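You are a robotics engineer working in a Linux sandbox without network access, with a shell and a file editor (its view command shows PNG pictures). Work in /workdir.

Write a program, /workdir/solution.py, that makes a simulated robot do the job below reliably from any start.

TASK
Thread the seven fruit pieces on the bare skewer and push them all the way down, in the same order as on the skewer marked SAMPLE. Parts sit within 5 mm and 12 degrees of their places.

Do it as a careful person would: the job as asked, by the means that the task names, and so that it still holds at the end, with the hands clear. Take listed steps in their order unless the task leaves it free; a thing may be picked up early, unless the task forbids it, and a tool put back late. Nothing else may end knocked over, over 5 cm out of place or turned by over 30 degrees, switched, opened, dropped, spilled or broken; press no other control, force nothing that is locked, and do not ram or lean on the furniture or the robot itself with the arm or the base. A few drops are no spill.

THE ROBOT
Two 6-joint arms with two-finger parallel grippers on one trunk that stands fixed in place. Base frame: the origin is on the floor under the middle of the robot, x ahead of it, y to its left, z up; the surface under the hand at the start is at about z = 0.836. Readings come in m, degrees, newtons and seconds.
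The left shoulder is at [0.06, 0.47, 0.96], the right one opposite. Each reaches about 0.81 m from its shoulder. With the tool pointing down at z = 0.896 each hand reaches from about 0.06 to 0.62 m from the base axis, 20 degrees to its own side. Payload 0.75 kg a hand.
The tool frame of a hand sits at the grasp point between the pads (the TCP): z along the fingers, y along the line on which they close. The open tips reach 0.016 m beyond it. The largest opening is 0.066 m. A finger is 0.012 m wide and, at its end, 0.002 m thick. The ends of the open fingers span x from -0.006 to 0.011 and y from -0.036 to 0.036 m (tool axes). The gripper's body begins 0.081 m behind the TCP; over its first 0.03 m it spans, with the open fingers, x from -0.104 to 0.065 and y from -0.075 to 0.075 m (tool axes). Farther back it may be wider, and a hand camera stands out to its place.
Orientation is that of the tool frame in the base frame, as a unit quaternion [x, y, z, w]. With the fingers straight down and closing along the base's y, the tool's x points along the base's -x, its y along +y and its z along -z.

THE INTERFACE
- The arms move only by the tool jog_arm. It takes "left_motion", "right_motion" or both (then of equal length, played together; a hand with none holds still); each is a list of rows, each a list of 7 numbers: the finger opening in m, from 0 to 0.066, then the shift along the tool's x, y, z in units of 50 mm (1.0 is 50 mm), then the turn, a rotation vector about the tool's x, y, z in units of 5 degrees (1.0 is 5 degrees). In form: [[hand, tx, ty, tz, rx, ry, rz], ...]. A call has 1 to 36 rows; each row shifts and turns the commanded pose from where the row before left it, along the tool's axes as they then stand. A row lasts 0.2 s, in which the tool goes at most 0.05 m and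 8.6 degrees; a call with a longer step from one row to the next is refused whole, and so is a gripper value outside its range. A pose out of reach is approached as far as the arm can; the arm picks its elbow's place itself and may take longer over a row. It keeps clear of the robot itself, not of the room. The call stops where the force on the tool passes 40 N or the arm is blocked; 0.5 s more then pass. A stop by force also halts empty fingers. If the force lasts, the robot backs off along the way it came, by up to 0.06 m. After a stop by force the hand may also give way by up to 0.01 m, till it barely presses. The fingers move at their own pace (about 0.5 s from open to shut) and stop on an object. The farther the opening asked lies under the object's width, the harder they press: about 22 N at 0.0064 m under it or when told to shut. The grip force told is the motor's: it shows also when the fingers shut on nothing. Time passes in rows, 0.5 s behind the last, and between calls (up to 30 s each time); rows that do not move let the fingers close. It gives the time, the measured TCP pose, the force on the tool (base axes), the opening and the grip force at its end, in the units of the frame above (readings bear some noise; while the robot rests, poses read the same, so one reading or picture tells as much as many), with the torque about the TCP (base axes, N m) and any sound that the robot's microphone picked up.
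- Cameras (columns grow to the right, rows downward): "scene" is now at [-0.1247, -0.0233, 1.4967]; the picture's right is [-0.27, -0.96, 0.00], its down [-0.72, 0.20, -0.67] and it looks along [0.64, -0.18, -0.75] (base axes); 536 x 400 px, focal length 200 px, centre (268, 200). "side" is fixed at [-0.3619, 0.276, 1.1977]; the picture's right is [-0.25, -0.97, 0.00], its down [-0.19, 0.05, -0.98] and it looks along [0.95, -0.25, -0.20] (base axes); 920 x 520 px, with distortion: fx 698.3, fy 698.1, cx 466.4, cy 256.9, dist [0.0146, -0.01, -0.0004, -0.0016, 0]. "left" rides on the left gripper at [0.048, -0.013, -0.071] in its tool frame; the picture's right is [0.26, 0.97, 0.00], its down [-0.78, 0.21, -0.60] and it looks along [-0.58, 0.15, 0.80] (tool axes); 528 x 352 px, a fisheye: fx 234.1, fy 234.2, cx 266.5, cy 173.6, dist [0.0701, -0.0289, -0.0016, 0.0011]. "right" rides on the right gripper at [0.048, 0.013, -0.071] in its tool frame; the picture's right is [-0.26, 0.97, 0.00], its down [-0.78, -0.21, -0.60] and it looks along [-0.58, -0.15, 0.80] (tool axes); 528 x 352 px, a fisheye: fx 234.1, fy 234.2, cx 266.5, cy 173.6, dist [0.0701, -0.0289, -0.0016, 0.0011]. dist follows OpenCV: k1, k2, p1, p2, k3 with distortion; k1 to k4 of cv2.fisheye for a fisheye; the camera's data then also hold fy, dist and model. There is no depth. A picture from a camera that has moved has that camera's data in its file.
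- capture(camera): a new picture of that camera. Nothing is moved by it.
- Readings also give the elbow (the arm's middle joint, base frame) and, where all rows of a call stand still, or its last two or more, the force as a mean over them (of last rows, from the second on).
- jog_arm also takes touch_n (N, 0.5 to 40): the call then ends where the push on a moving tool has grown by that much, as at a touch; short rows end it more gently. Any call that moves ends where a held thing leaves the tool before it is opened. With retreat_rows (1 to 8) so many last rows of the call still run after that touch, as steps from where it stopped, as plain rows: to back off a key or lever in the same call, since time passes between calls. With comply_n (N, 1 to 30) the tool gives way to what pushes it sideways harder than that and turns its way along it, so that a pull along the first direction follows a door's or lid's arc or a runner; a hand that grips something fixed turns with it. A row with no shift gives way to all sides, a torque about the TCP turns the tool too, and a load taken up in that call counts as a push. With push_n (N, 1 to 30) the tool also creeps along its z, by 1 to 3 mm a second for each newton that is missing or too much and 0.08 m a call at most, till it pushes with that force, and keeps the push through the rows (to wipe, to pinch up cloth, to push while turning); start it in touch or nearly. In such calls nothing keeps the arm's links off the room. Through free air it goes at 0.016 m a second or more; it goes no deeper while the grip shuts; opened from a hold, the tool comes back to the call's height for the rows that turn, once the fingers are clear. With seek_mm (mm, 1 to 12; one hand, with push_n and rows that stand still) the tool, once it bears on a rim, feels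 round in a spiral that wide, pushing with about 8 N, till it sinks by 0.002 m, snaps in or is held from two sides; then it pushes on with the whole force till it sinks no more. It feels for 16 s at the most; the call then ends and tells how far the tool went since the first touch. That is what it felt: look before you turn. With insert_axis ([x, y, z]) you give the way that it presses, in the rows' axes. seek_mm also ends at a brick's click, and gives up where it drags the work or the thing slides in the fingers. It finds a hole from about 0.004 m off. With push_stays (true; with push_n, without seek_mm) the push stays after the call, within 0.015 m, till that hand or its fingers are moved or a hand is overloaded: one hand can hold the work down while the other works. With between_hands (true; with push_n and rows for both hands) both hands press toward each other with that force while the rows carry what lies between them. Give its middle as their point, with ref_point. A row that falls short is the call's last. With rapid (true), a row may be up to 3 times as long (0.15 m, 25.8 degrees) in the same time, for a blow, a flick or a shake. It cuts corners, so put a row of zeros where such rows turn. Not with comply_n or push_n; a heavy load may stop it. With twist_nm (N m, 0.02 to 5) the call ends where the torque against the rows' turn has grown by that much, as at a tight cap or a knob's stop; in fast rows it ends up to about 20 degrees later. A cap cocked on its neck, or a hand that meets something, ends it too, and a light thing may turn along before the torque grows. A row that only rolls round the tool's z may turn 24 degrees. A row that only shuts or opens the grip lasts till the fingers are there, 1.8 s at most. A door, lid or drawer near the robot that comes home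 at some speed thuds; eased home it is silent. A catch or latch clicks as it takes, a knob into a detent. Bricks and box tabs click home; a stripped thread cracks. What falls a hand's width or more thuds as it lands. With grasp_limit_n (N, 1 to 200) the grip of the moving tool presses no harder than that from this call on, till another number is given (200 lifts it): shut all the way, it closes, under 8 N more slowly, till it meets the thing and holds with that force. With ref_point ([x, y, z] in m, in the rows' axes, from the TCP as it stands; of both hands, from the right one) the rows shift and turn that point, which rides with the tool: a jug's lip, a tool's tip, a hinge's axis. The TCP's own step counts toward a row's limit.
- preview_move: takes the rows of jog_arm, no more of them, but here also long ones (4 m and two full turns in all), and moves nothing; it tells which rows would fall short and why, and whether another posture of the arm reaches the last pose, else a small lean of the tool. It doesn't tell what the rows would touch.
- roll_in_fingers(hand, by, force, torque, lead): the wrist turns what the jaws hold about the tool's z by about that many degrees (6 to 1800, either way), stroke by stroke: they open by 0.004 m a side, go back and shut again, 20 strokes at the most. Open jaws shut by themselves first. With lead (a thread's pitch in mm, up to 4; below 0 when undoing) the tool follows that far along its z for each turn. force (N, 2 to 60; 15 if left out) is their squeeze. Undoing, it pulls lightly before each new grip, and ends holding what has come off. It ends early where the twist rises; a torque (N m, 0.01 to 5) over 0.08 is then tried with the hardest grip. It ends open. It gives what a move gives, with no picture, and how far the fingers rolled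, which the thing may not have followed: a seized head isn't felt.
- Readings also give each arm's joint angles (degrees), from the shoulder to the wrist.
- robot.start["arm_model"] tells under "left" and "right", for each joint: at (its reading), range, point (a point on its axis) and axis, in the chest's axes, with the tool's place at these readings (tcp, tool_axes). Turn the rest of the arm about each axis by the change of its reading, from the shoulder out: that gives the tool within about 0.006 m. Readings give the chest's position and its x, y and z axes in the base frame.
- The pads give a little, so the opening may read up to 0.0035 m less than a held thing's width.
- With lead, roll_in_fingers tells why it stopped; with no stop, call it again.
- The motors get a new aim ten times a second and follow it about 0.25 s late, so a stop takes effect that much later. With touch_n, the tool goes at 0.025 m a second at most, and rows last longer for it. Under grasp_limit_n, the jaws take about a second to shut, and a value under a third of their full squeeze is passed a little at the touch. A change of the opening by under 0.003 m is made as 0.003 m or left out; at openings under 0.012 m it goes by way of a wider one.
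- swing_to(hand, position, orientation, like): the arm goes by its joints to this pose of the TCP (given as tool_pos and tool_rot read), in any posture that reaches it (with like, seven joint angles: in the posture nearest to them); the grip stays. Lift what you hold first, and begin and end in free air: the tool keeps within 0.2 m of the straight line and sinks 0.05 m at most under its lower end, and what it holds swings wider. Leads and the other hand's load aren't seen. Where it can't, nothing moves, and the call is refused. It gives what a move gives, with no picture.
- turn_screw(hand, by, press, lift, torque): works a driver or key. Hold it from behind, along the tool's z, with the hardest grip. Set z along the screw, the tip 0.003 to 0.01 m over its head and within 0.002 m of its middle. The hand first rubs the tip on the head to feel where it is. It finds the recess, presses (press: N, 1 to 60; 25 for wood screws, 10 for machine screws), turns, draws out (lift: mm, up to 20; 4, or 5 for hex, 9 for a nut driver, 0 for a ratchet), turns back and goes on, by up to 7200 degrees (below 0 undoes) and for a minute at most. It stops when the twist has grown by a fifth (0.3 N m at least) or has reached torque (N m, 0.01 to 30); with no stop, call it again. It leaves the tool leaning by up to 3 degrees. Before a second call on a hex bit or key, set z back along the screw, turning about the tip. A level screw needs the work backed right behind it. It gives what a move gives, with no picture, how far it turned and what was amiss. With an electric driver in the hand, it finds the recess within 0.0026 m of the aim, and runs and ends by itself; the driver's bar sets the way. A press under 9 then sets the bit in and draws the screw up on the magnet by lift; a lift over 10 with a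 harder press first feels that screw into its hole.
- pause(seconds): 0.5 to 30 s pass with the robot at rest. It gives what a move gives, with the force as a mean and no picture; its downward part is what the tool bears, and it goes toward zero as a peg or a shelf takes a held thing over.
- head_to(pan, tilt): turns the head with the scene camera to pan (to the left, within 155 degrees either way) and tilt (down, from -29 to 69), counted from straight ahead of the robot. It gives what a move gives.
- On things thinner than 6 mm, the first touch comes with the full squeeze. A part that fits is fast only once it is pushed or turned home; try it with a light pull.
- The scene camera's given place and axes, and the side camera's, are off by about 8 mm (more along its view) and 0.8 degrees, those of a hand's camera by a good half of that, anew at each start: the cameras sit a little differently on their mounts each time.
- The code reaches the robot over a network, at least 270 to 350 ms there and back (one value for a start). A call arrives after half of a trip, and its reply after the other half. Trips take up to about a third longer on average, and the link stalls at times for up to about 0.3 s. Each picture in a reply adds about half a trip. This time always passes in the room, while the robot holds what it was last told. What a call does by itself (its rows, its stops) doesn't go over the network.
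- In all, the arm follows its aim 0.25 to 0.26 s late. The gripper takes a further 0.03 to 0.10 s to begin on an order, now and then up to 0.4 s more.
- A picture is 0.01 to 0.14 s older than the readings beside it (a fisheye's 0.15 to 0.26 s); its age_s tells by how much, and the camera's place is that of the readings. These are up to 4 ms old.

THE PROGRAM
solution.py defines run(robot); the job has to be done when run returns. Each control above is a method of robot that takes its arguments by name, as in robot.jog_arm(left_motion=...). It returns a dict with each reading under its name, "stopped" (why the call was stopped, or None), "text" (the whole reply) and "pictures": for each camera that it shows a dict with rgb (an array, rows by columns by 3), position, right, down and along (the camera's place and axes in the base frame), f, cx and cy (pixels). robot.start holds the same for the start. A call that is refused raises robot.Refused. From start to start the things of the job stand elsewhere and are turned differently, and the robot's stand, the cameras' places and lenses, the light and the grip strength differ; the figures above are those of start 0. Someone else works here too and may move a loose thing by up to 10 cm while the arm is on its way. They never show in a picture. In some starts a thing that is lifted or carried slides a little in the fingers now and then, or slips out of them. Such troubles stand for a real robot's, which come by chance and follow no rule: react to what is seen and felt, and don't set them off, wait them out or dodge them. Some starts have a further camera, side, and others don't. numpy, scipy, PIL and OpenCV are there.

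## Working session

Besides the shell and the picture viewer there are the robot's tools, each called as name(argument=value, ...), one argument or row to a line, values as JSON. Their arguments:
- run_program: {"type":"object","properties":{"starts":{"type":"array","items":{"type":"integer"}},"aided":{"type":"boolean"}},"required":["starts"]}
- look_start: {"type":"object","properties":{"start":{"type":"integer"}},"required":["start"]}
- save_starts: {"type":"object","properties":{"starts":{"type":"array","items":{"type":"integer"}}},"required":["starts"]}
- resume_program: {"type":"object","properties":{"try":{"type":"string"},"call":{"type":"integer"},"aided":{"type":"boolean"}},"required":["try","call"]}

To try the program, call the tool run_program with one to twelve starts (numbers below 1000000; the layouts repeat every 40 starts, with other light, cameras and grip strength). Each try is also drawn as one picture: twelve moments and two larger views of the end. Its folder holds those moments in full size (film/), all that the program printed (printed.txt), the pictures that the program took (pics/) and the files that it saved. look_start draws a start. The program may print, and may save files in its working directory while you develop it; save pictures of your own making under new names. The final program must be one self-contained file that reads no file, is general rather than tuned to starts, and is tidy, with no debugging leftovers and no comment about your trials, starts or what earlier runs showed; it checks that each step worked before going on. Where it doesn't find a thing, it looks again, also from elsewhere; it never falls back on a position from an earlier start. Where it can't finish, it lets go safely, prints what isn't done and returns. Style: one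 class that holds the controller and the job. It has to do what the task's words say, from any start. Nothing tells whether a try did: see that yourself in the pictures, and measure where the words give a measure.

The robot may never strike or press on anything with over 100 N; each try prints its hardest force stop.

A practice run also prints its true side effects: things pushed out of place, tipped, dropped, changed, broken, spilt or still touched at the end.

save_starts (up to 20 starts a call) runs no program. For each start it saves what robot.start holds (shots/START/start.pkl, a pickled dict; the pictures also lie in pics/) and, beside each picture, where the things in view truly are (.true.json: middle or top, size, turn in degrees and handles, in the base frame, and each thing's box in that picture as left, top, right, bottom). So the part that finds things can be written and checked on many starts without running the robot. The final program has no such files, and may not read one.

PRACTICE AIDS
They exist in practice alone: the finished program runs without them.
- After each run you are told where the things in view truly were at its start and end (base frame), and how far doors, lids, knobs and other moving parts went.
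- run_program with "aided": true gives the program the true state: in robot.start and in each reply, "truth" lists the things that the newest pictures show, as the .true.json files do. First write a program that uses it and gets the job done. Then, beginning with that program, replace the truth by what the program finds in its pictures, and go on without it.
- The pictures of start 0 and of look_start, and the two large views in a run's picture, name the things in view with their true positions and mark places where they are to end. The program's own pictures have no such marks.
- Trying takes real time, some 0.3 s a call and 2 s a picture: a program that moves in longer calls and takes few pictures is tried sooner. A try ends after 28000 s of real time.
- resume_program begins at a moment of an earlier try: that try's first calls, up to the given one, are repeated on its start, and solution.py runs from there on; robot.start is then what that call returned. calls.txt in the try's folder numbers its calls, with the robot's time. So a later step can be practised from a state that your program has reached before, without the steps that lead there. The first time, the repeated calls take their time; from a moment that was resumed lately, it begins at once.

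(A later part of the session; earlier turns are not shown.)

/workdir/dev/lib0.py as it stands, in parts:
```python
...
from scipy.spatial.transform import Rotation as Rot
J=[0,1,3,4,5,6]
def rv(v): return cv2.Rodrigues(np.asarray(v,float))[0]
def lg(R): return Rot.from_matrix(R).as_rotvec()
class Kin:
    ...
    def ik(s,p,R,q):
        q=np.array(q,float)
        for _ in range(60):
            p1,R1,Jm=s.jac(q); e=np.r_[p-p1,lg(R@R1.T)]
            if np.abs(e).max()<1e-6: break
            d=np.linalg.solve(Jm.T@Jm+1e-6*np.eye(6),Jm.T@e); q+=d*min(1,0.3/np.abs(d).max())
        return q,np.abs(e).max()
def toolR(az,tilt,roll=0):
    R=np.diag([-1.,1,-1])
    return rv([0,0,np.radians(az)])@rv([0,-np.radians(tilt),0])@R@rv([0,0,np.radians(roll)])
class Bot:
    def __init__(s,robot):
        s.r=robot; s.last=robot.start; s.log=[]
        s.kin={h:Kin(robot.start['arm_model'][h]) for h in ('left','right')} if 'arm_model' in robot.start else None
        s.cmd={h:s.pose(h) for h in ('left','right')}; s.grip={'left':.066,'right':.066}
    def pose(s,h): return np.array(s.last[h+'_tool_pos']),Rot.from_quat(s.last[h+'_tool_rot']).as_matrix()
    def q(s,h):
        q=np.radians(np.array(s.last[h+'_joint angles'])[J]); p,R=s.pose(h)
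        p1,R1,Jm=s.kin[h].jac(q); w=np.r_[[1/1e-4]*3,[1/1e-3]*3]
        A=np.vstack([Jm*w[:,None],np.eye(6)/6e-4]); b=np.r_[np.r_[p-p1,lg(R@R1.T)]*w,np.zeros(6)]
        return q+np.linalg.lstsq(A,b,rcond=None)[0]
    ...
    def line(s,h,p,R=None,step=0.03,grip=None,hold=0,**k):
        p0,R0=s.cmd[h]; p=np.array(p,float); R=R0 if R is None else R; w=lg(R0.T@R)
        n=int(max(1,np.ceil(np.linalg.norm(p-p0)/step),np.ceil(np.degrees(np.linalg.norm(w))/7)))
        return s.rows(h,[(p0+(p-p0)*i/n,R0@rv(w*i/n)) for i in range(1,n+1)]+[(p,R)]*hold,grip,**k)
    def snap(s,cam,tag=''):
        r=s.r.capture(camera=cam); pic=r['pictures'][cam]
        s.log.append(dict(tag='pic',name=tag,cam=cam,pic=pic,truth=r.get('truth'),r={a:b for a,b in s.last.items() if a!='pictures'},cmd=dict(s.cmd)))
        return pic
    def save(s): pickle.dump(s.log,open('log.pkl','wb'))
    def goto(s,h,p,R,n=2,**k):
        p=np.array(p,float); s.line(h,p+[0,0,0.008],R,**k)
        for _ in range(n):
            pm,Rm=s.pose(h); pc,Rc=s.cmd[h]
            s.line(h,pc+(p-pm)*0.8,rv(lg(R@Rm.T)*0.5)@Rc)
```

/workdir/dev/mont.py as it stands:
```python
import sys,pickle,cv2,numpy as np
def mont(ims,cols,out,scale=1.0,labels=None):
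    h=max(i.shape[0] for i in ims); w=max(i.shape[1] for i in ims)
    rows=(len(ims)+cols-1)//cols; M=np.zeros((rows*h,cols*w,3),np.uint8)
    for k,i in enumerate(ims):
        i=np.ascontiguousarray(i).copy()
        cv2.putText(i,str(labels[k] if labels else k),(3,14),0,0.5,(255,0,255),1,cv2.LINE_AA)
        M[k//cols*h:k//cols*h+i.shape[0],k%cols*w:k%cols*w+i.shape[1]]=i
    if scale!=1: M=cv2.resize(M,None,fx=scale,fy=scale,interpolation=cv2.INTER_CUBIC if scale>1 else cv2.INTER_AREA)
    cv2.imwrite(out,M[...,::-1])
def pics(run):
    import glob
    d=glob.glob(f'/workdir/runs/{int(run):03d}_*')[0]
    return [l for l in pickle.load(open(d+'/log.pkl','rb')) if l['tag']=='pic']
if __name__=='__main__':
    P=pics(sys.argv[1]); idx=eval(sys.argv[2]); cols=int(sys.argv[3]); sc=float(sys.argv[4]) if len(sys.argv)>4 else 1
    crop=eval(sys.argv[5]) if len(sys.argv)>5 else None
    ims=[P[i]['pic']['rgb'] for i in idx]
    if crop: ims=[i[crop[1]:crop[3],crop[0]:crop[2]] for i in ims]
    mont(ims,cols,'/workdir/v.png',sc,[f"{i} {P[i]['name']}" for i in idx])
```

View /workdir/v.png

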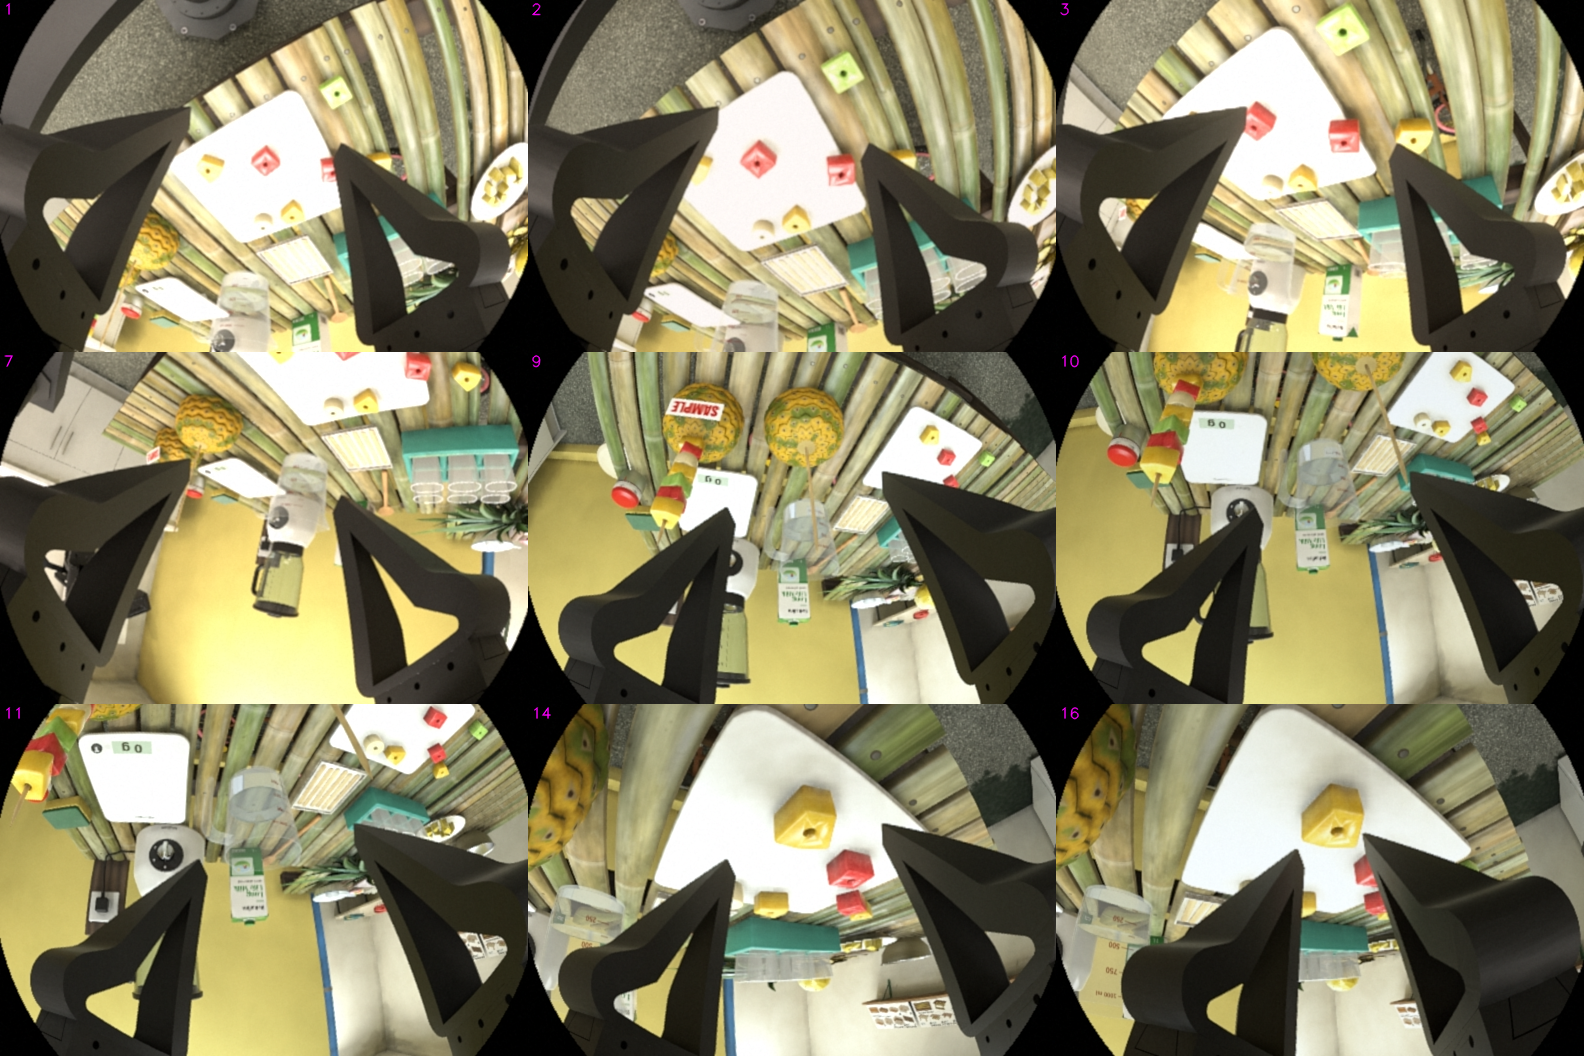

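```bash
cd /workdir/dev; python3 - <<'E'
from mont import *
P=pics(6)
ims=[P[14]['pic']['rgb'][60:230,220:390],P[17]['pic']['rgb'][60:230,220:390],P[4]['pic']['rgb'][60:230,200:370],P[6]['pic']['rgb'][60:230,200:370]]
mont(ims,4,'/workdir/v.png',2.6)
for i in (14,16,17):
    l=P[i]; print(l['r']['right_tool_pos'],l['r']['right_grip_width'],l['r']['right_grasp_force'],{k:v for k,v in l['pic'].items() if k!='rgb'})
E
```

```text
[0.4071, -0.0325, 0.9063] 0.066 0.1 {'position': array([ 0.349 , -0.0825,  0.9448]), 'right': array([-0.5974,  0.793 ,  0.1187]), 'down': array([0.3981, 0.1647, 0.9024]), 'along': array([ 0.6961,  0.5865, -0.4141]), 'f': 234.1, 'cx': 266.5, 'cy': 173.6, 'fy': 234.2, 'dist': array([ 0.0701, -0.0289, -0.0016,  0.0011]), 'model': 'fisheye', 'age_s': 0.237}
[0.4076, -0.0317, 0.9067] 0.0272 0.2 {'position': array([ 0.3495, -0.0822,  0.9452]), 'right': array([-0.5979,  0.7921,  0.1225]), 'down': array([0.4004, 0.1626, 0.9018]), 'along': array([ 0.6944,  0.5882, -0.4144]), 'f': 234.1, 'cx': 266.5, 'cy': 173.6, 'fy': 234.2, 'dist': array([ 0.0701, -0.0289, -0.0016,  0.0011]), 'model': 'fisheye', 'age_s': 0.23}
[0.4079, -0.0314, 0.9069] 0.0 17.6 {'position': array([ 0.35  , -0.0821,  0.9455]), 'right': array([-0.5984,  0.7913,  0.1257]), 'down': array([0.4024, 0.1612, 0.9011]), 'along': array([ 0.6928,  0.5899, -0.4149]), 'f': 234.1, 'cx': 266.5, 'cy': 173.6, 'fy': 234.2, 'dist': array([ 0.0701, -0.0289, -0.0016,  0.0011]), 'model': 'fisheye', 'age_s': 0.237}
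```

View /workdir/v.png

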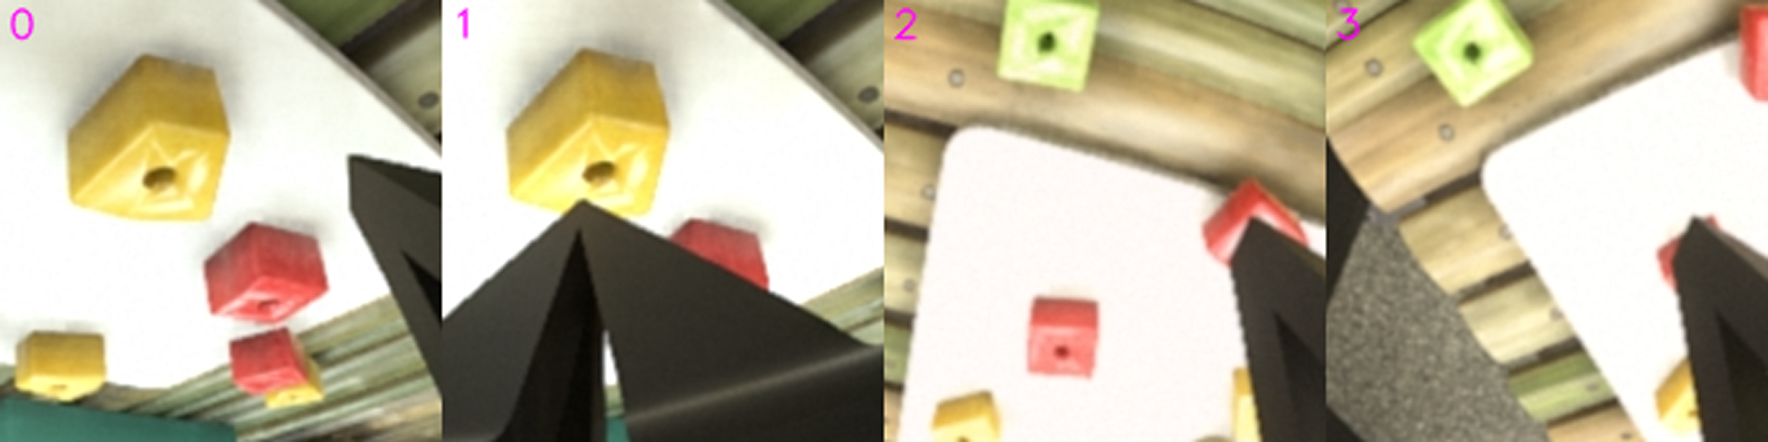

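```bash
cd /workdir/dev; cat >> lib0.py <<'E'
class Cam:
    def __init__(s,pic):
        s.rgb=pic['rgb']; s.p=np.array(pic['position'],float)
        u,_,v=np.linalg.svd(np.array([pic['right'],pic['down'],pic['along']]).T); s.R=u@v
        s.f=np.array([pic['f'],pic.get('fy',pic['f'])]); s.c=np.array([pic['cx'],pic['cy']]); s.model=pic.get('model'); s.k=np.array(pic.get('dist',np.zeros(5)))
    def projc(s,X):
        X=np.asarray(X,float)
        if s.model=='fisheye':
            r=np.hypot(X[...,0],X[...,1])+1e-12; t=np.arctan2(r,X[...,2]); t2=t*t; k=s.k
            d=t*(1+t2*(k[0]+t2*(k[1]+t2*(k[2]+t2*k[3]))))
            return X[...,:2]*(d/r)[...,None]*s.f+s.c
        x=X[...,0]/X[...,2]; y=X[...,1]/X[...,2]; r2=x*x+y*y; k=s.k; g=1+r2*(k[0]+r2*(k[1]+r2*k[4]))
        return np.stack([x*g+2*k[2]*x*y+k[3]*(r2+2*x*x),y*g+k[2]*(r2+2*y*y)+2*k[3]*x*y],-1)*s.f+s.c
    def proj(s,X): return s.projc((np.asarray(X)-s.p)@s.R)
    def rayc(s,uv):
        m=(np.asarray(uv,float)-s.c)/s.f
        if s.model=='fisheye':
            d=np.linalg.norm(m,axis=-1)+1e-12; t=d.copy(); k=s.k
            for _ in range(10):
                t2=t*t; t=d/(1+t2*(k[0]+t2*(k[1]+t2*(k[2]+t2*k[3]))))
            return np.concatenate([m*(np.sin(t)/d)[...,None],np.cos(t)[...,None]],-1)
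        v=np.concatenate([m,np.ones(m.shape[:-1]+(1,))],-1); return v/np.linalg.norm(v,axis=-1,keepdims=True)
    def ray(s,uv): return s.rayc(uv)@s.R.T
    def onz(s,uv,z):
        d=s.ray(uv); return s.p+d*((z-s.p[2])/d[...,2])[...,None]
E
python3 - <<'E'
from mont import *
from lib0 import *
P=pics(6); ims=[]
for i in [1,2,3,4,7,9,13,14]:
    l=P[i]; c=Cam(l['pic']); im=cv2.resize(c.rgb,None,fx=1.5,fy=1.5,interpolation=cv2.INTER_CUBIC)
    for t in l['truth']:
        if any(k in t['name'] for k in ('wedge','cube','slice','skewer')):
            uv=c.proj(np.r_[t['centre'][:2],t['foot_top_z'][1]]); cv2.circle(im,tuple(np.int32((uv+.5)*1.5)),3,(0,0,255),-1)
    ims.append(im[:330,150:650])
mont(ims,4,'/workdir/v.png')
c=Cam(P[14]['pic']); print(c.onz([281.5,128.5],0.867))
for i in (1,5,14):
    l=P[i]; h=l['cam']; c=Cam(l['pic']); R=Rot.from_quat(l['r'][h+'_tool_rot']).as_matrix(); print(R.T@(c.p-l['r'][h+'_tool_pos']),(R.T@c.R).T.round(3).tolist())
E
```

```text
[ 0.42650434 -0.00154083  0.867     ]
[ 0.04816466 -0.01184801 -0.07070198] [[0.253, 0.968, 0.0], [-0.777, 0.203, -0.596], [-0.577, 0.15, 0.803]]
[ 0.04740328 -0.01191237 -0.07135345] [[0.262, 0.965, -0.003], [-0.774, 0.209, -0.598], [-0.576, 0.159, 0.802]]
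[ 0.04701129  0.01216149 -0.07070995] [[-0.257, 0.966, 0.0], [-0.774, -0.206, -0.598], [-0.578, -0.154, 0.801]]
```

View /workdir/v.png

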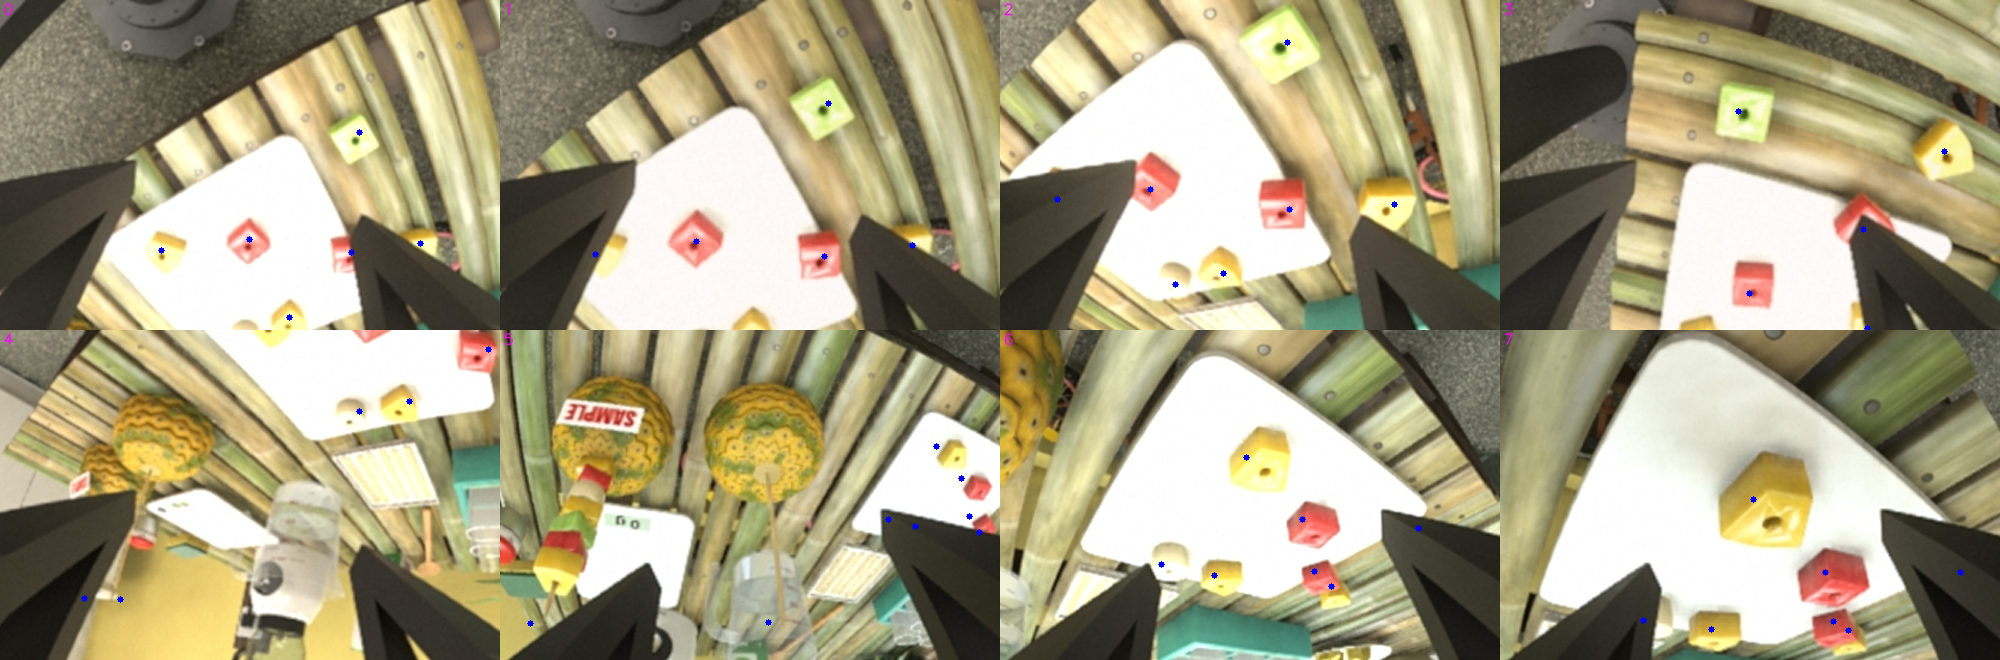

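```bash
cd /workdir/dev; cat >> lib0.py <<'E'
def find(r,name,near):
    T=[t for t in r['truth'] if name in t['name']]
    return min(T,key=lambda t:np.linalg.norm(np.array(t['centre'])-near)) if T else None
def st(b,h,tag,name=None):
    r=b.last; p,R=b.pose(h); s=''
    if name:
        t=find(r,name,p); k=find(r,'bare',p)
        if t: s=f" piece {t['centre']} t{t['tilt']} y{t['yaw']} in tool {(R.T@(t['centre']-p)*1000).round(0)}"
        if k: s+=f" sk {k['centre']} t{k['tilt']}"
    print(tag,r['clock'],r[h+'_tool_pos'],'F',r[h+'_wrist_force'],'w',r[h+'_grip_width'],r[h+'_grasp_force'],r['stopped'] or '',s)
E
cat > e3.py <<'E'
def redhole(c,P):
    uv=c.proj(P); a=c.rgb.astype(float); m=((a[...,0]>1.5*a[...,1])&(a[...,0]>60)).astype(np.uint8)
    n,lab,s,ce=cv2.connectedComponentsWithStats(m); k=min([i for i in range(1,n) if s[i,4]>150],key=lambda i:np.linalg.norm(ce[i]-uv))
    hull=np.zeros_like(m); cv2.fillConvexPoly(hull,cv2.convexHull(np.argwhere(lab==k)[:,::-1].astype(np.int32)),1)
    hull=cv2.erode(hull,np.ones((7,7))); g=cv2.GaussianBlur(a[...,0],(0,0),2)-cv2.GaussianBlur(a[...,0],(0,0),5); g[hull==0]=999
    return np.array(np.unravel_index(g.argmin(),g.shape)[::-1],float)
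def run(robot):
    b=Bot(robot); h='right'
    try:
        b.line('left',[0.25,0.35,1.1])
        b.line(h,[0.33,-0.05,1.11],toolR(20,20))
        R=toolR(13,35); P=np.array([0.446,0.051,0.867])
        for d in (0.05,0.03):
            b.goto(h,P+[0,0,d]-R[:,2]*0.012,R); c=Cam(b.snap(h)); uv=redhole(c,P); P=c.onz(uv,0.867); print(uv,P); st(b,h,'above','water')
        b.goto(h,P+[0,0,0.005]-R[:,2]*0.012,R); c=Cam(b.snap(h)); uv=redhole(c,P); P=c.onz(uv,0.867); print(uv,P); st(b,h,'above','water')
        b.goto(h,P+[0,0,0.003]-R[:,2]*0.012,R); b.snap(h)
        b.line(h,b.cmd[h][0]-[0,0,0.012],step=0.004); b.snap(h); st(b,h,'down','water')
        b.line(h,b.cmd[h][0],grip=0,hold=6,grasp_limit_n=5); b.snap(h); st(b,h,'shut','water')
        b.line(h,b.cmd[h][0]+[0,0,0.05],step=0.01); b.snap(h); st(b,h,'up','water')
        b.line(h,[0.38,-0.03,1.11]);b.snap(h); st(b,h,'up','water')
        k=np.array(find(robot.start,'bare',P)['centre'])
        b.goto(h,[k[0]-0.02,k[1]-0.015,1.11],toolR(35,35)); b.snap(h); st(b,h,'over','water')
        b.goto('left',[0.38,-0.06,1.08],toolR(-55,60)); b.snap('left');b.snap(h); b.snap('side'); st(b,h,'over','water')
        print(b.cmd)
    finally: b.save()
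E
cat lib0.py e3.py > ../solution.py
```

```text
(no output)
```

run_program(
  starts=[0],
  aided=true,
)

```text
start 0: the program ran to its end; ended at 58 s after 36 calls; force stops 0; side effects: none; picture: runs/007_start0/film.png
truly, at the start (base frame, m): pineapple half with the bare skewer middle [0.48, -0.226, 0.955], turned 108.0 degrees; pineapple wedge middle [0.527, 0.177, 0.85], turned 52.0 degrees; watermelon cube middle [0.446, 0.051, 0.858], turned 103.0 degrees; banana slice middle [0.54, -0.009, 0.858], turned -104.0 degrees; pineapple wedge middle [0.541, 0.04, 0.858], turned 95.0 degrees; honeydew cube middle [0.41, 0.161, 0.85], turned -174.0 degrees; watermelon cube middle [0.498, 0.118, 0.858], turned 68.0 degrees; pineapple wedge middle [0.419, -0.017, 0.858], turned 20.0 degrees; sample fruit skewer middle [0.505, -0.38, 0.955], turned -90.0 degrees; small white fruit board middle [0.48, 0.025, 0.844], turned -90.0 degrees; kitchen scale tare button middle [0.624, -0.415, 0.859], slid to -0.0 (shut 0.0, open 0.002); measuring jug middle [0.695, -0.165, 0.913], turned -110.0 degrees; ice lolly mould middle [0.667, 0.105, 0.888], turned -90.0 degrees; ice lolly mould middle [0.667, 0.165, 0.888], turned -90.0 degrees; lolly stick middle [0.674, -0.052, 0.844], turned -89.0 degrees; kitchen scale middle [0.71, -0.36, 0.849], turned -90.0 degrees
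truly, at the end (base frame, m): pineapple half with the bare skewer middle [0.48, -0.226, 0.955], turned 108.0 degrees; pineapple wedge middle [0.527, 0.177, 0.85], turned 52.0 degrees; watermelon cube middle [0.468, -0.032, 0.858], turned 101.0 degrees; banana slice middle [0.541, -0.01, 0.858], turned -104.0 degrees; pineapple wedge middle [0.541, 0.039, 0.858], turned 95.0 degrees; honeydew cube middle [0.41, 0.161, 0.85], turned -174.0 degrees; watermelon cube middle [0.498, 0.117, 0.858], turned 68.0 degrees; pineapple wedge middle [0.419, -0.018, 0.858], turned 20.0 degrees; small white fruit board middle [0.48, 0.024, 0.844], turned -90.0 degrees; sample fruit skewer middle [0.505, -0.38, 0.955], turned -90.0 degrees; measuring jug middle [0.695, -0.165, 0.913], turned -110.0 degrees; kitchen scale tare button middle [0.624, -0.415, 0.859], slid to -0.0 (shut 0.0, open 0.002); lolly stick middle [0.674, -0.052, 0.844], turned -89.0 degrees; lolly stick middle [0.674, -0.023, 0.844], turned -89.0 degrees; lolly stick middle [0.673, -0.008, 0.844], turned -91.0 degrees; lolly stick middle [0.677, -0.037, 0.844], turned -91.0 degrees
truly, parts that move: kitchen scale tare button slides from 0 (shut) to 2 (open) mm: -0 at the start, -0 to -0 on the way, -0 at the end; dial turns from 0 (shut) to 355 (open) degrees: 0 at the start, 0 to 0 on the way, 0 at the end; blender speed dial turns from 0 (shut) to 120 (open) degrees: 0 at the start, 0 to 0 on the way, 0 at the end
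[357. 123.] [0.50589317 0.12855917 0.867     ]
above 9.7 [0.4395, 0.05, 0.919] F [1.7, 4.2, 0.9] w 0.066 0.0   piece [0.468, -0.031, 0.858] t0 y101.0 in tool [ 28. -85.  56.] sk [0.48, -0.226, 0.955] t0
[339. 112.] [0.50882509 0.13106439 0.867     ]
above 13.8 [0.4586, 0.0729, 0.9187] F [-3.7, -4.4, -0.2] w 0.066 0.1   piece [0.498, 0.118, 0.858] t0 y68.0 in tool [-5. 35. 77.] sk [0.48, -0.226, 0.955] t0
[358. 139.] [0.50385881 0.13914384 0.867     ]
above 19.5 [0.4611, 0.0774, 0.8939] F [-0.6, -0.4, 0.2] w 0.066 0.1   piece [0.498, 0.118, 0.858] t0 y68.0 in tool [-17.  31.  55.] sk [0.48, -0.226, 0.955] t0
down 28.4 [0.4535, 0.0834, 0.8697] F [1.5, 4.1, 2.0] w 0.0656 0.1   piece [0.498, 0.118, 0.857] t0 y68.0 in tool [-35.  24.  39.] sk [0.48, -0.226, 0.955] t0
shut 35.1 [0.4532, 0.083, 0.8679] F [2.5, 4.5, -0.3] w 0.0 17.3   piece [0.498, 0.117, 0.858] t0 y68.0 in tool [-37.  23.  37.] sk [0.48, -0.226, 0.955] t0
up 37.2 [0.4534, 0.0816, 0.8978] F [-2.2, -4.1, 0.3] w 0.0 16.9   piece [0.498, 0.117, 0.858] t0 y68.0 in tool [-19.  25.  62.] sk [0.48, -0.226, 0.955] t0
up 42.4 [0.1816, -0.294, 1.1274] F [1.2, 1.6, 1.6] w 0.0 17.2   piece [0.468, -0.032, 0.858] t0 y101.0 in tool [-116.  186.  418.] sk [0.48, -0.226, 0.955] t0
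over 49.7 [0.4534, -0.2537, 1.1114] F [-2.1, -2.0, -2.0] w 0.0 17.5   piece [0.468, -0.032, 0.858] t0 y101.0 in tool [ 27. 174. 287.] sk [0.48, -0.226, 0.955] t0
over 56.5 [0.4549, -0.253, 1.1128] F [-1.3, -1.0, 0.0] w 0.0 17.6   piece [0.468, -0.032, 0.858] t0 y101.0 in tool [ 30. 175. 287.] sk [0.48, -0.226, 0.955] t0
{'left': (array([ 0.3764 , -0.0636 ,  1.07896]), array([[-2.80939572e-01,  8.24035639e-01,  4.91973802e-01],
       [ 4.09574646e-01,  5.66537629e-01, -7.15041065e-01],
       [-8.67940993e-01,  6.16664901e-04, -4.96666944e-01]])), 'right': (array([0.65408, 0.0142 , 1.09512]), array([[-0.66918338, -0.57267364,  0.47353828],
       [-0.46953471,  0.81977819,  0.32787326],
       [-0.57596072, -0.00293532, -0.8174721 ]]))}
```

```bash
cd /workdir/dev; python3 mont.py 7 "[1,3,4,5,6,8,9,10]" 4 1.3 "(100,0,440,280)"; tail -3 ../runs/007*/calls.txt
```

```text
34 56.9 s capture
35 57.5 s capture
36 58.1 s capture
```

View /workdir/v.png

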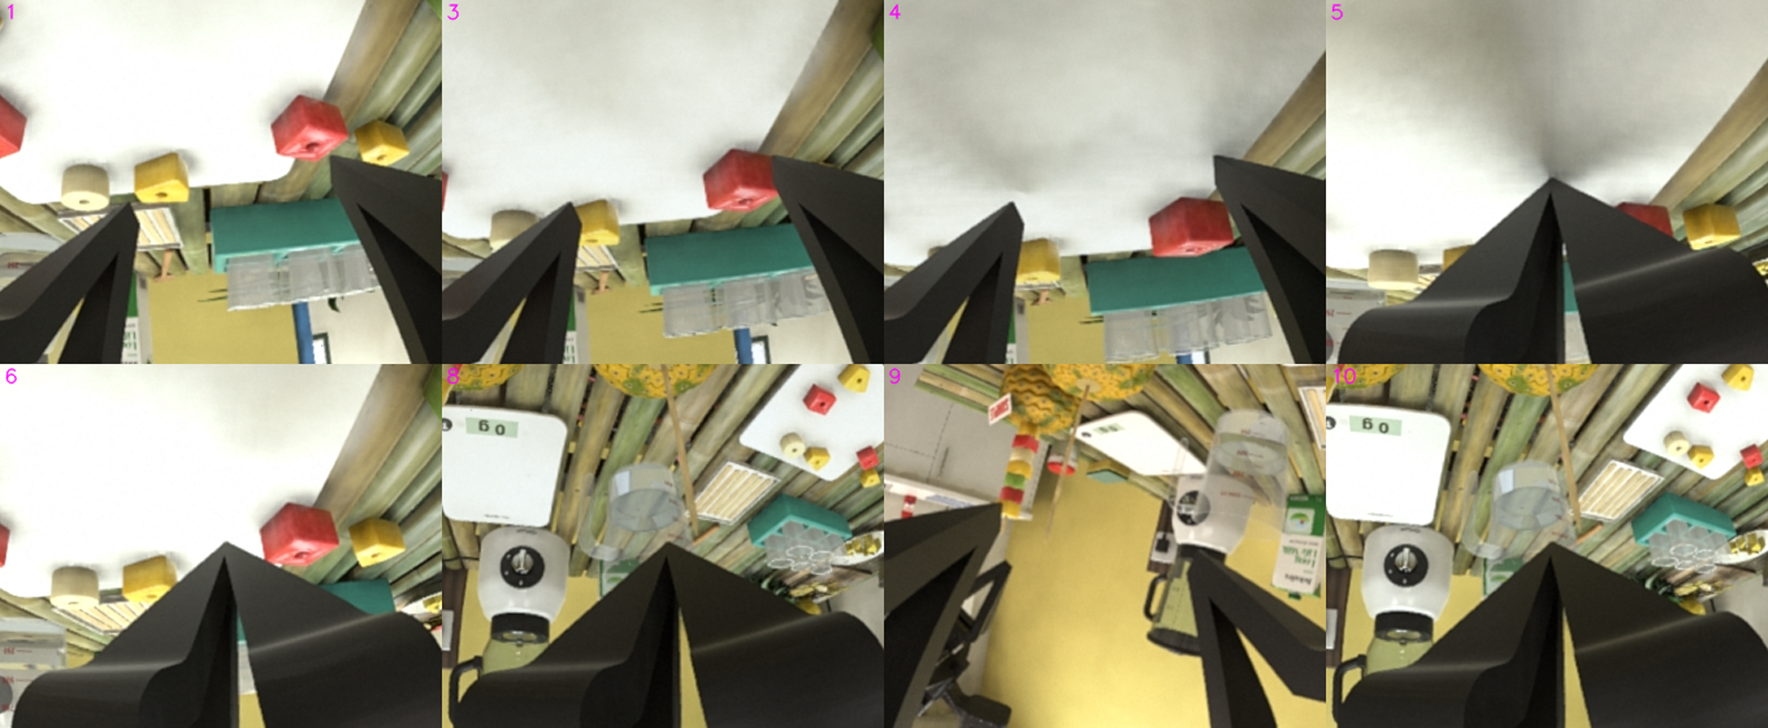

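```bash
cd /workdir/dev; python3 - <<'E'
s=open('e3.py').read()
s=s.replace("R=toolR(13,35); P=np.array([0.446,0.051,0.867])","""R=toolR(13,35); P=np.array([0.446,0.051,0.867])
        b.line(h,P+[-0.02,-0.02,0.06],R); b.line(h,P+[-0.01,0,0.06],R,hold=2); t=find(b.last,'water',[0.4,-0.05,0.85]); P=np.r_[t['centre'][:2],0.867]; R=toolR(t['yaw']-90,35); print(P, b.kin[h].ik(P,R,b.q(h)))""")
s=s.replace("k=np.array(find(robot.start,'bare',P)['centre'])","k=np.array(find(b.last,'bare',P)['centre'])")
open('e3.py','w').write(s)
E
cat lib0.py e3.py > ../solution.py
```

```text
(no output)
```

run_program(
  starts=[0],
  aided=true,
)

```text
start 0: the program ran to its end; ended at 51 s after 38 calls; force stops 0; side effects: kebab water1 is still touched; picture: runs/008_start0/film.png
truly, at the start (base frame, m): pineapple half with the bare skewer middle [0.48, -0.226, 0.955], turned 108.0 degrees; pineapple wedge middle [0.527, 0.177, 0.85], turned 52.0 degrees; watermelon cube middle [0.446, 0.051, 0.858], turned 103.0 degrees; banana slice middle [0.54, -0.009, 0.858], turned -104.0 degrees; pineapple wedge middle [0.541, 0.04, 0.858], turned 95.0 degrees; honeydew cube middle [0.41, 0.161, 0.85], turned -174.0 degrees; watermelon cube middle [0.498, 0.118, 0.858], turned 68.0 degrees; pineapple wedge middle [0.419, -0.017, 0.858], turned 20.0 degrees; sample fruit skewer middle [0.505, -0.38, 0.955], turned -90.0 degrees; small white fruit board middle [0.48, 0.025, 0.844], turned -90.0 degrees; kitchen scale tare button middle [0.624, -0.415, 0.859], slid to -0.0 (shut 0.0, open 0.002); measuring jug middle [0.695, -0.165, 0.913], turned -110.0 degrees; ice lolly mould middle [0.667, 0.105, 0.888], turned -90.0 degrees; ice lolly mould middle [0.667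, 0.165, 0.888], turned -90.0 degrees; lolly stick middle [0.674, -0.052, 0.844], turned -89.0 degrees; kitchen scale middle [0.71, -0.36, 0.849], turned -90.0 degrees
truly, at the end (base frame, m): pineapple half with the bare skewer middle [0.48, -0.226, 0.955], turned 108.0 degrees; pineapple wedge middle [0.527, 0.177, 0.85], turned 52.0 degrees; watermelon cube middle [0.455, -0.247, 1.095], turned 127.0 degrees; banana slice middle [0.54, -0.009, 0.858], turned -104.0 degrees; pineapple wedge middle [0.541, 0.04, 0.858], turned 95.0 degrees; honeydew cube middle [0.41, 0.161, 0.85], turned -174.0 degrees; watermelon cube middle [0.498, 0.118, 0.858], turned 68.0 degrees; pineapple wedge middle [0.419, -0.017, 0.858], turned 20.0 degrees; small white fruit board middle [0.48, 0.025, 0.844], turned -90.0 degrees; sample fruit skewer middle [0.505, -0.38, 0.955], turned -90.0 degrees; measuring jug middle [0.695, -0.165, 0.913], turned -110.0 degrees; kitchen scale tare button middle [0.624, -0.415, 0.859], slid to -0.0 (shut 0.0, open 0.002); lolly stick middle [0.674, -0.052, 0.844], turned -89.0 degrees; lolly stick middle [0.674, -0.023, 0.844], turned -89.0 degrees; lolly stick middle [0.673, -0.008, 0.844], turned -91.0 degrees; lolly stick middle [0.677, -0.037, 0.844], turned -91.0 degrees
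truly, parts that move: kitchen scale tare button slides from 0 (shut) to 2 (open) mm: -0 at the start, -0 to -0 on the way, -0 at the end
[0.446 0.051 0.867] (array([ 1.0646835 ,  0.91145741,  0.88149184, -0.53709658,  0.983115  ,
        1.05660285]), np.float64(8.93877457677772e-08))
[269.  73.] [0.44875021 0.05790725 0.867     ]
above 12.3 [0.4392, 0.0497, 0.9209] F [3.2, 6.0, 0.0] w 0.066 0.0   piece [0.446, 0.051, 0.858] t0 y103.0 in tool [30.  1. 56.] sk [0.48, -0.226, 0.955] t0
[257. 102.] [0.45041876 0.05688249 0.867     ]
above 16.2 [0.4425, 0.0563, 0.9021] F [1.7, 3.4, 0.1] w 0.066 0.0   piece [0.446, 0.051, 0.858] t0 y103.0 in tool [23. -6. 38.] sk [0.48, -0.226, 0.955] t0
[266. 159.] [0.45751774 0.05586019 0.867     ]
above 20.1 [0.4438, 0.0548, 0.8757] F [1.6, 3.1, 0.9] w 0.066 0.1   piece [0.446, 0.051, 0.858] t0 y103.0 in tool [ 9. -4. 15.] sk [0.48, -0.226, 0.955] t0
down 26.4 [0.4513, 0.0565, 0.8741] F [0.9, 1.2, 2.0] w 0.066 0.0   piece [0.446, 0.051, 0.858] t0 y103.0 in tool [14. -4.  9.] sk [0.48, -0.226, 0.955] t0
shut 31.9 [0.4511, 0.0561, 0.8693] F [0.5, 1.8, 0.7] w 0.0264 4.1   piece [0.446, 0.053, 0.858] t0 y105.0 in tool [11. -2.  6.] sk [0.48, -0.226, 0.955] t0
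up 34.5 [0.4494, 0.0509, 0.8968] F [-0.6, 0.1, -1.6] w 0.0264 4.2   piece [0.443, 0.048, 0.885] t2 y104.0 in tool [12. -1.  6.] sk [0.48, -0.226, 0.955] t0
up 37.5 [0.382, -0.0262, 1.0954] F [0.1, 0.0, -1.9] w 0.0264 3.8   piece [0.377, -0.029, 1.084] t1 y104.0 in tool [11. -1.  6.] sk [0.48, -0.226, 0.955] t0
over 42.9 [0.4601, -0.2411, 1.1102] F [3.1, 1.7, 1.7] w 0.0264 4.4   piece [0.455, -0.246, 1.096] t2 y127.0 in tool [14. -1.  8.] sk [0.48, -0.226, 0.955] t0
over 49.6 [0.4601, -0.2421, 1.1097] F [2.7, 1.9, 2.0] w 0.0264 4.6   piece [0.455, -0.247, 1.095] t3 y127.0 in tool [14. -1.  8.] sk [0.48, -0.226, 0.955] t0
{'left': (array([ 0.37864, -0.06544,  1.08128]), array([[-0.2783404 ,  0.82490668,  0.49199144],
       [ 0.40862761,  0.5652667 , -0.71658707],
       [-0.86922385,  0.00158615, -0.49441621]])), 'right': (array([ 0.4592 , -0.24404,  1.11336]), array([[-0.66526385, -0.57333915,  0.47823241],
       [-0.46725456,  0.81931458,  0.33226011],
       [-0.58232052, -0.00241563, -0.81295571]]))}
```

```bash
cd /workdir/dev; python3 mont.py 8 "[1,3,4,5,6,8,9,10]" 4 1.3 "(100,0,440,280)"; tail -3 ../runs/008*/calls.txt
```

```text
36 50.0 s capture
37 50.5 s capture
38 51.0 s capture
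```

View /workdir/v.png

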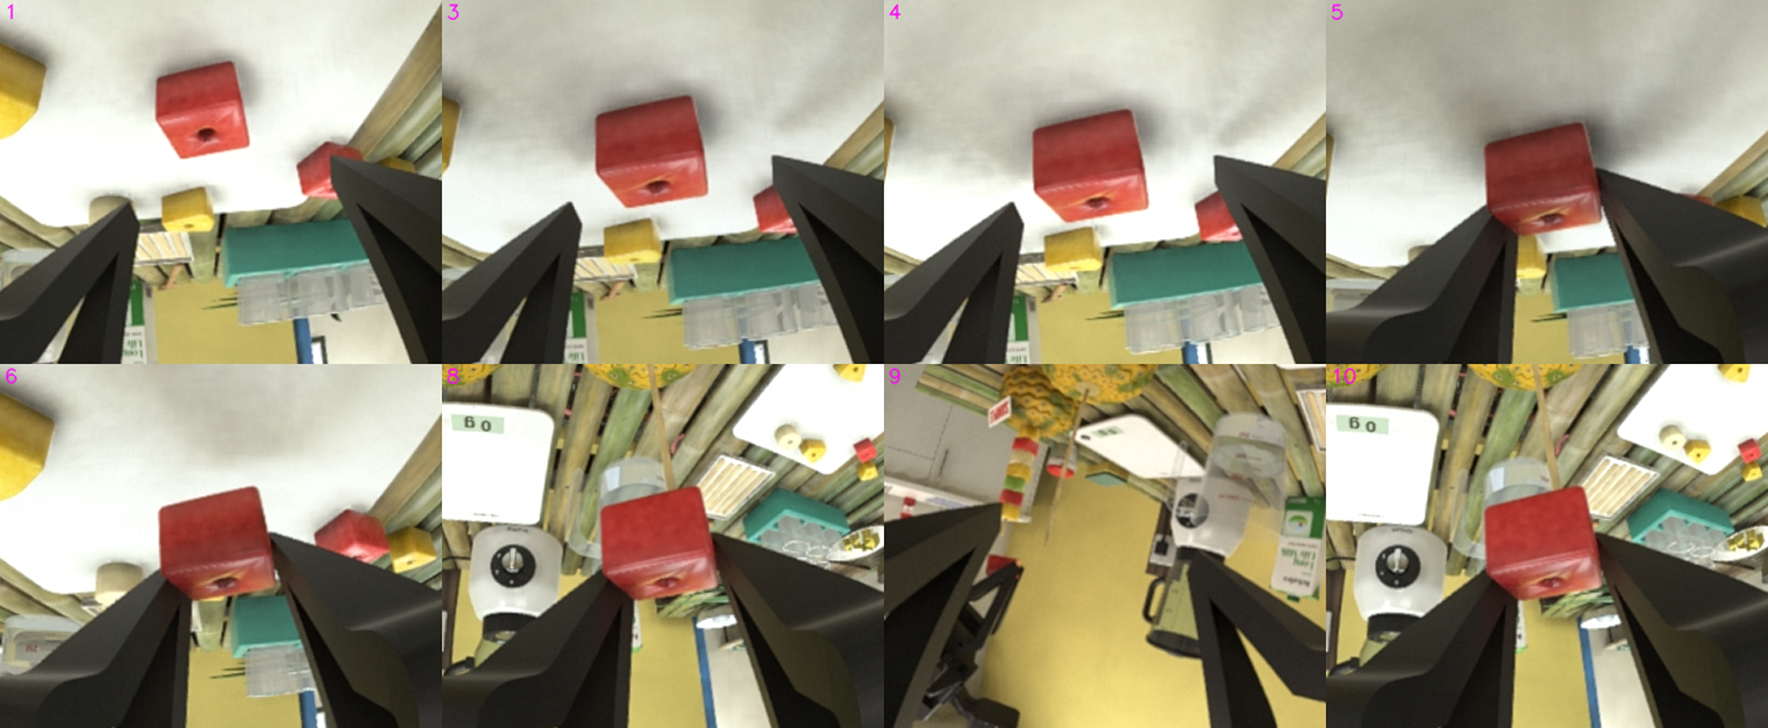

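```bash
cd /workdir/dev; python3 - <<'E'
import pickle
s=pickle.load(open('../shots/0/start.pkl','rb'))
t=open('lib0.py').read()
t=t.replace("s.kin={h:Kin(robot.start['arm_model'][h]) for h in ('left','right')} if 'arm_model' in robot.start else None","s.kin={h:Kin(robot.start.get('arm_model',AM)[h]) for h in ('left','right')}")
t=t.replace("J=[0,1,3,4,5,6]","J=[0,1,3,4,5,6]\nAM="+repr(s['arm_model']))
open('lib0.py','w').write(t)
E
cat > e4.py <<'E'
def run(robot):
    b=Bot(robot); h='right'; print('arm_model' in robot.start)
    b.cmd[h]=(np.array([ 0.4592 , -0.24404,  1.11336]),b.pose(h)[1]); b.grip[h]=0
    try:
        for i in range(10):
            p=b.pose(h)[0]; t=find(b.last,'water',p); k=find(b.last,'bare',p)
            e=np.r_[k['centre'][:2],1.085]-t['centre']
            if np.abs(e[:2]).max()<0.0011 and i>1: break
            b.line(h,b.cmd[h][0]+e*0.8); st(b,h,'al','water')
        b.snap('left');b.snap(h)
        for i in range(7):
            b.line(h,b.cmd[h][0]-[0,0,0.006],step=0.003); st(b,h,'dn','water'); b.snap('left');b.snap(h)
        b.line(h,b.cmd[h][0],grip=0.045,hold=3); st(b,h,'open','water');b.snap('left');b.snap(h)
        b.line(h,b.cmd[h][0],hold=8); st(b,h,'open','water'); b.snap('side')
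    finally: b.save()
E
cat lib0.py e4.py > ../solution.py
```

```text
(no output)
```

resume_program(
  try="runs/008_start0",
  call=35,
  aided=true,
)

```text
start 0: the program ran to its end; ended at 78 s after 30 calls; force stops 0; side effects: none; picture: runs/009_start0/film.png
truly, at the start (base frame, m): pineapple half with the bare skewer middle [0.48, -0.226, 0.955], turned 108.0 degrees; pineapple wedge middle [0.527, 0.177, 0.85], turned 52.0 degrees; watermelon cube middle [0.446, 0.051, 0.858], turned 103.0 degrees; banana slice middle [0.54, -0.009, 0.858], turned -104.0 degrees; pineapple wedge middle [0.541, 0.04, 0.858], turned 95.0 degrees; honeydew cube middle [0.41, 0.161, 0.85], turned -174.0 degrees; watermelon cube middle [0.498, 0.118, 0.858], turned 68.0 degrees; pineapple wedge middle [0.419, -0.017, 0.858], turned 20.0 degrees; sample fruit skewer middle [0.505, -0.38, 0.955], turned -90.0 degrees; small white fruit board middle [0.48, 0.025, 0.844], turned -90.0 degrees; kitchen scale tare button middle [0.624, -0.415, 0.859], slid to -0.0 (shut 0.0, open 0.002); measuring jug middle [0.695, -0.165, 0.913], turned -110.0 degrees; ice lolly mould middle [0.667, 0.105, 0.888], turned -90.0 degrees; ice lolly mould middle [0.667, 0.165, 0.888], turned -90.0 degrees; lolly stick middle [0.674, -0.052, 0.844], turned -89.0 degrees; kitchen scale middle [0.71, -0.36, 0.849], turned -90.0 degrees
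truly, at the end (base frame, m): pineapple half with the bare skewer middle [0.48, -0.226, 0.955], turned 108.0 degrees; pineapple wedge middle [0.527, 0.177, 0.85], turned 52.0 degrees; watermelon cube middle [0.481, -0.225, 1.067], turned 127.0 degrees; banana slice middle [0.54, -0.009, 0.858], turned -104.0 degrees; pineapple wedge middle [0.541, 0.04, 0.858], turned 95.0 degrees; honeydew cube middle [0.41, 0.161, 0.85], turned -174.0 degrees; watermelon cube middle [0.498, 0.118, 0.858], turned 68.0 degrees; pineapple wedge middle [0.419, -0.017, 0.858], turned 20.0 degrees; sample fruit skewer middle [0.505, -0.38, 0.955], turned -90.0 degrees; small white fruit board middle [0.48, 0.025, 0.844], turned -90.0 degrees; measuring jug middle [0.695, -0.165, 0.913], turned -110.0 degrees; kitchen scale tare button middle [0.624, -0.415, 0.859], slid to -0.0 (shut 0.0, open 0.002); lolly stick middle [0.674, -0.052, 0.844], turned -89.0 degrees; kitchen scale middle [0.71, -0.36, 0.849], turned -90.0 degrees; lolly stick middle [0.677, -0.037, 0.844], turned -91.0 degrees; lolly stick middle [0.674, -0.023, 0.844], turned -89.0 degrees
truly, parts that move: kitchen scale tare button slides from 0 (shut) to 2 (open) mm: -0 at the start, -0 to -0 on the way, -0 at the end
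True
al 50.7 [0.4753, -0.2307, 1.1034] F [-2.4, -2.3, -2.2] w 0.0264 4.3   piece [0.47, -0.236, 1.089] t2 y127.0 in tool [14. -1.  8.] sk [0.48, -0.226, 0.955] t0
al 51.8 [0.4843, -0.2225, 1.1015] F [-2.8, -2.0, -0.3] w 0.0264 3.7   piece [0.479, -0.227, 1.087] t2 y127.0 in tool [14. -1.  8.] sk [0.48, -0.226, 0.955] t0
dn 54.6 [0.4875, -0.2208, 1.1025] F [0.3, -0.1, 2.0] w 0.0264 4.3   piece [0.482, -0.225, 1.088] t1 y127.0 in tool [14. -0.  8.] sk [0.48, -0.226, 0.955] t0
dn 57.3 [0.4883, -0.2201, 1.0962] F [-0.2, 0.7, 2.1] w 0.0264 4.6   piece [0.483, -0.225, 1.082] t1 y127.0 in tool [14. -1.  7.] sk [0.48, -0.226, 0.955] t0
dn 60.0 [0.488, -0.2201, 1.0901] F [0.4, 0.1, 2.0] w 0.0264 3.5   piece [0.482, -0.224, 1.076] t6 y125.0 in tool [14.  0.  7.] sk [0.48, -0.226, 0.955] t0
dn 62.5 [0.4883, -0.2198, 1.0852] F [-0.4, -0.8, 2.9] w 0.0264 3.9   piece [0.482, -0.224, 1.072] t11 y125.0 in tool [14.  0.  6.] sk [0.48, -0.226, 0.955] t0
dn 65.1 [0.4881, -0.2198, 1.0789] F [0.3, -0.1, 2.0] w 0.0264 3.5   piece [0.482, -0.225, 1.068] t21 y126.0 in tool [13. -1.  4.] sk [0.48, -0.226, 0.955] t0
dn 67.8 [0.4891, -0.2191, 1.0753] F [1.5, 0.4, 5.2] w 0.0264 3.6   piece [0.482, -0.224, 1.068] t20 y126.0 in tool [11. -0.  1.] sk [0.48, -0.226, 0.955] t0
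dn 70.4 [0.4894, -0.2187, 1.071] F [0.8, 0.0, 4.6] w 0.0264 3.3   piece [0.481, -0.225, 1.067] t20 y127.0 in tool [11. -0. -3.] sk [0.48, -0.226, 0.955] t0
open 73.3 [0.488, -0.2195, 1.067] F [-0.2, -0.1, 1.4] w 0.0452 0.1   piece [0.481, -0.225, 1.067] t21 y127.0 in tool [ 7. -1. -5.] sk [0.48, -0.226, 0.955] t0
open 77.2 [0.4881, -0.2193, 1.0659] F [-0.6, 0.4, -0.4] w 0.0452 0.1   piece [0.481, -0.225, 1.067] t21 y127.0 in tool [ 7. -1. -6.] sk [0.48, -0.226, 0.955] t0
```

```bash
cd /workdir/dev; python3 mont.py 9 "[0,1,4,5,14,15,16,17]" 4 1.3 "(100,0,440,280)"; tail -3 ../runs/009*/calls.txt
```

```text
63 74.3 s capture
64 77.2 s jog_arm
65 77.5 s capture
```

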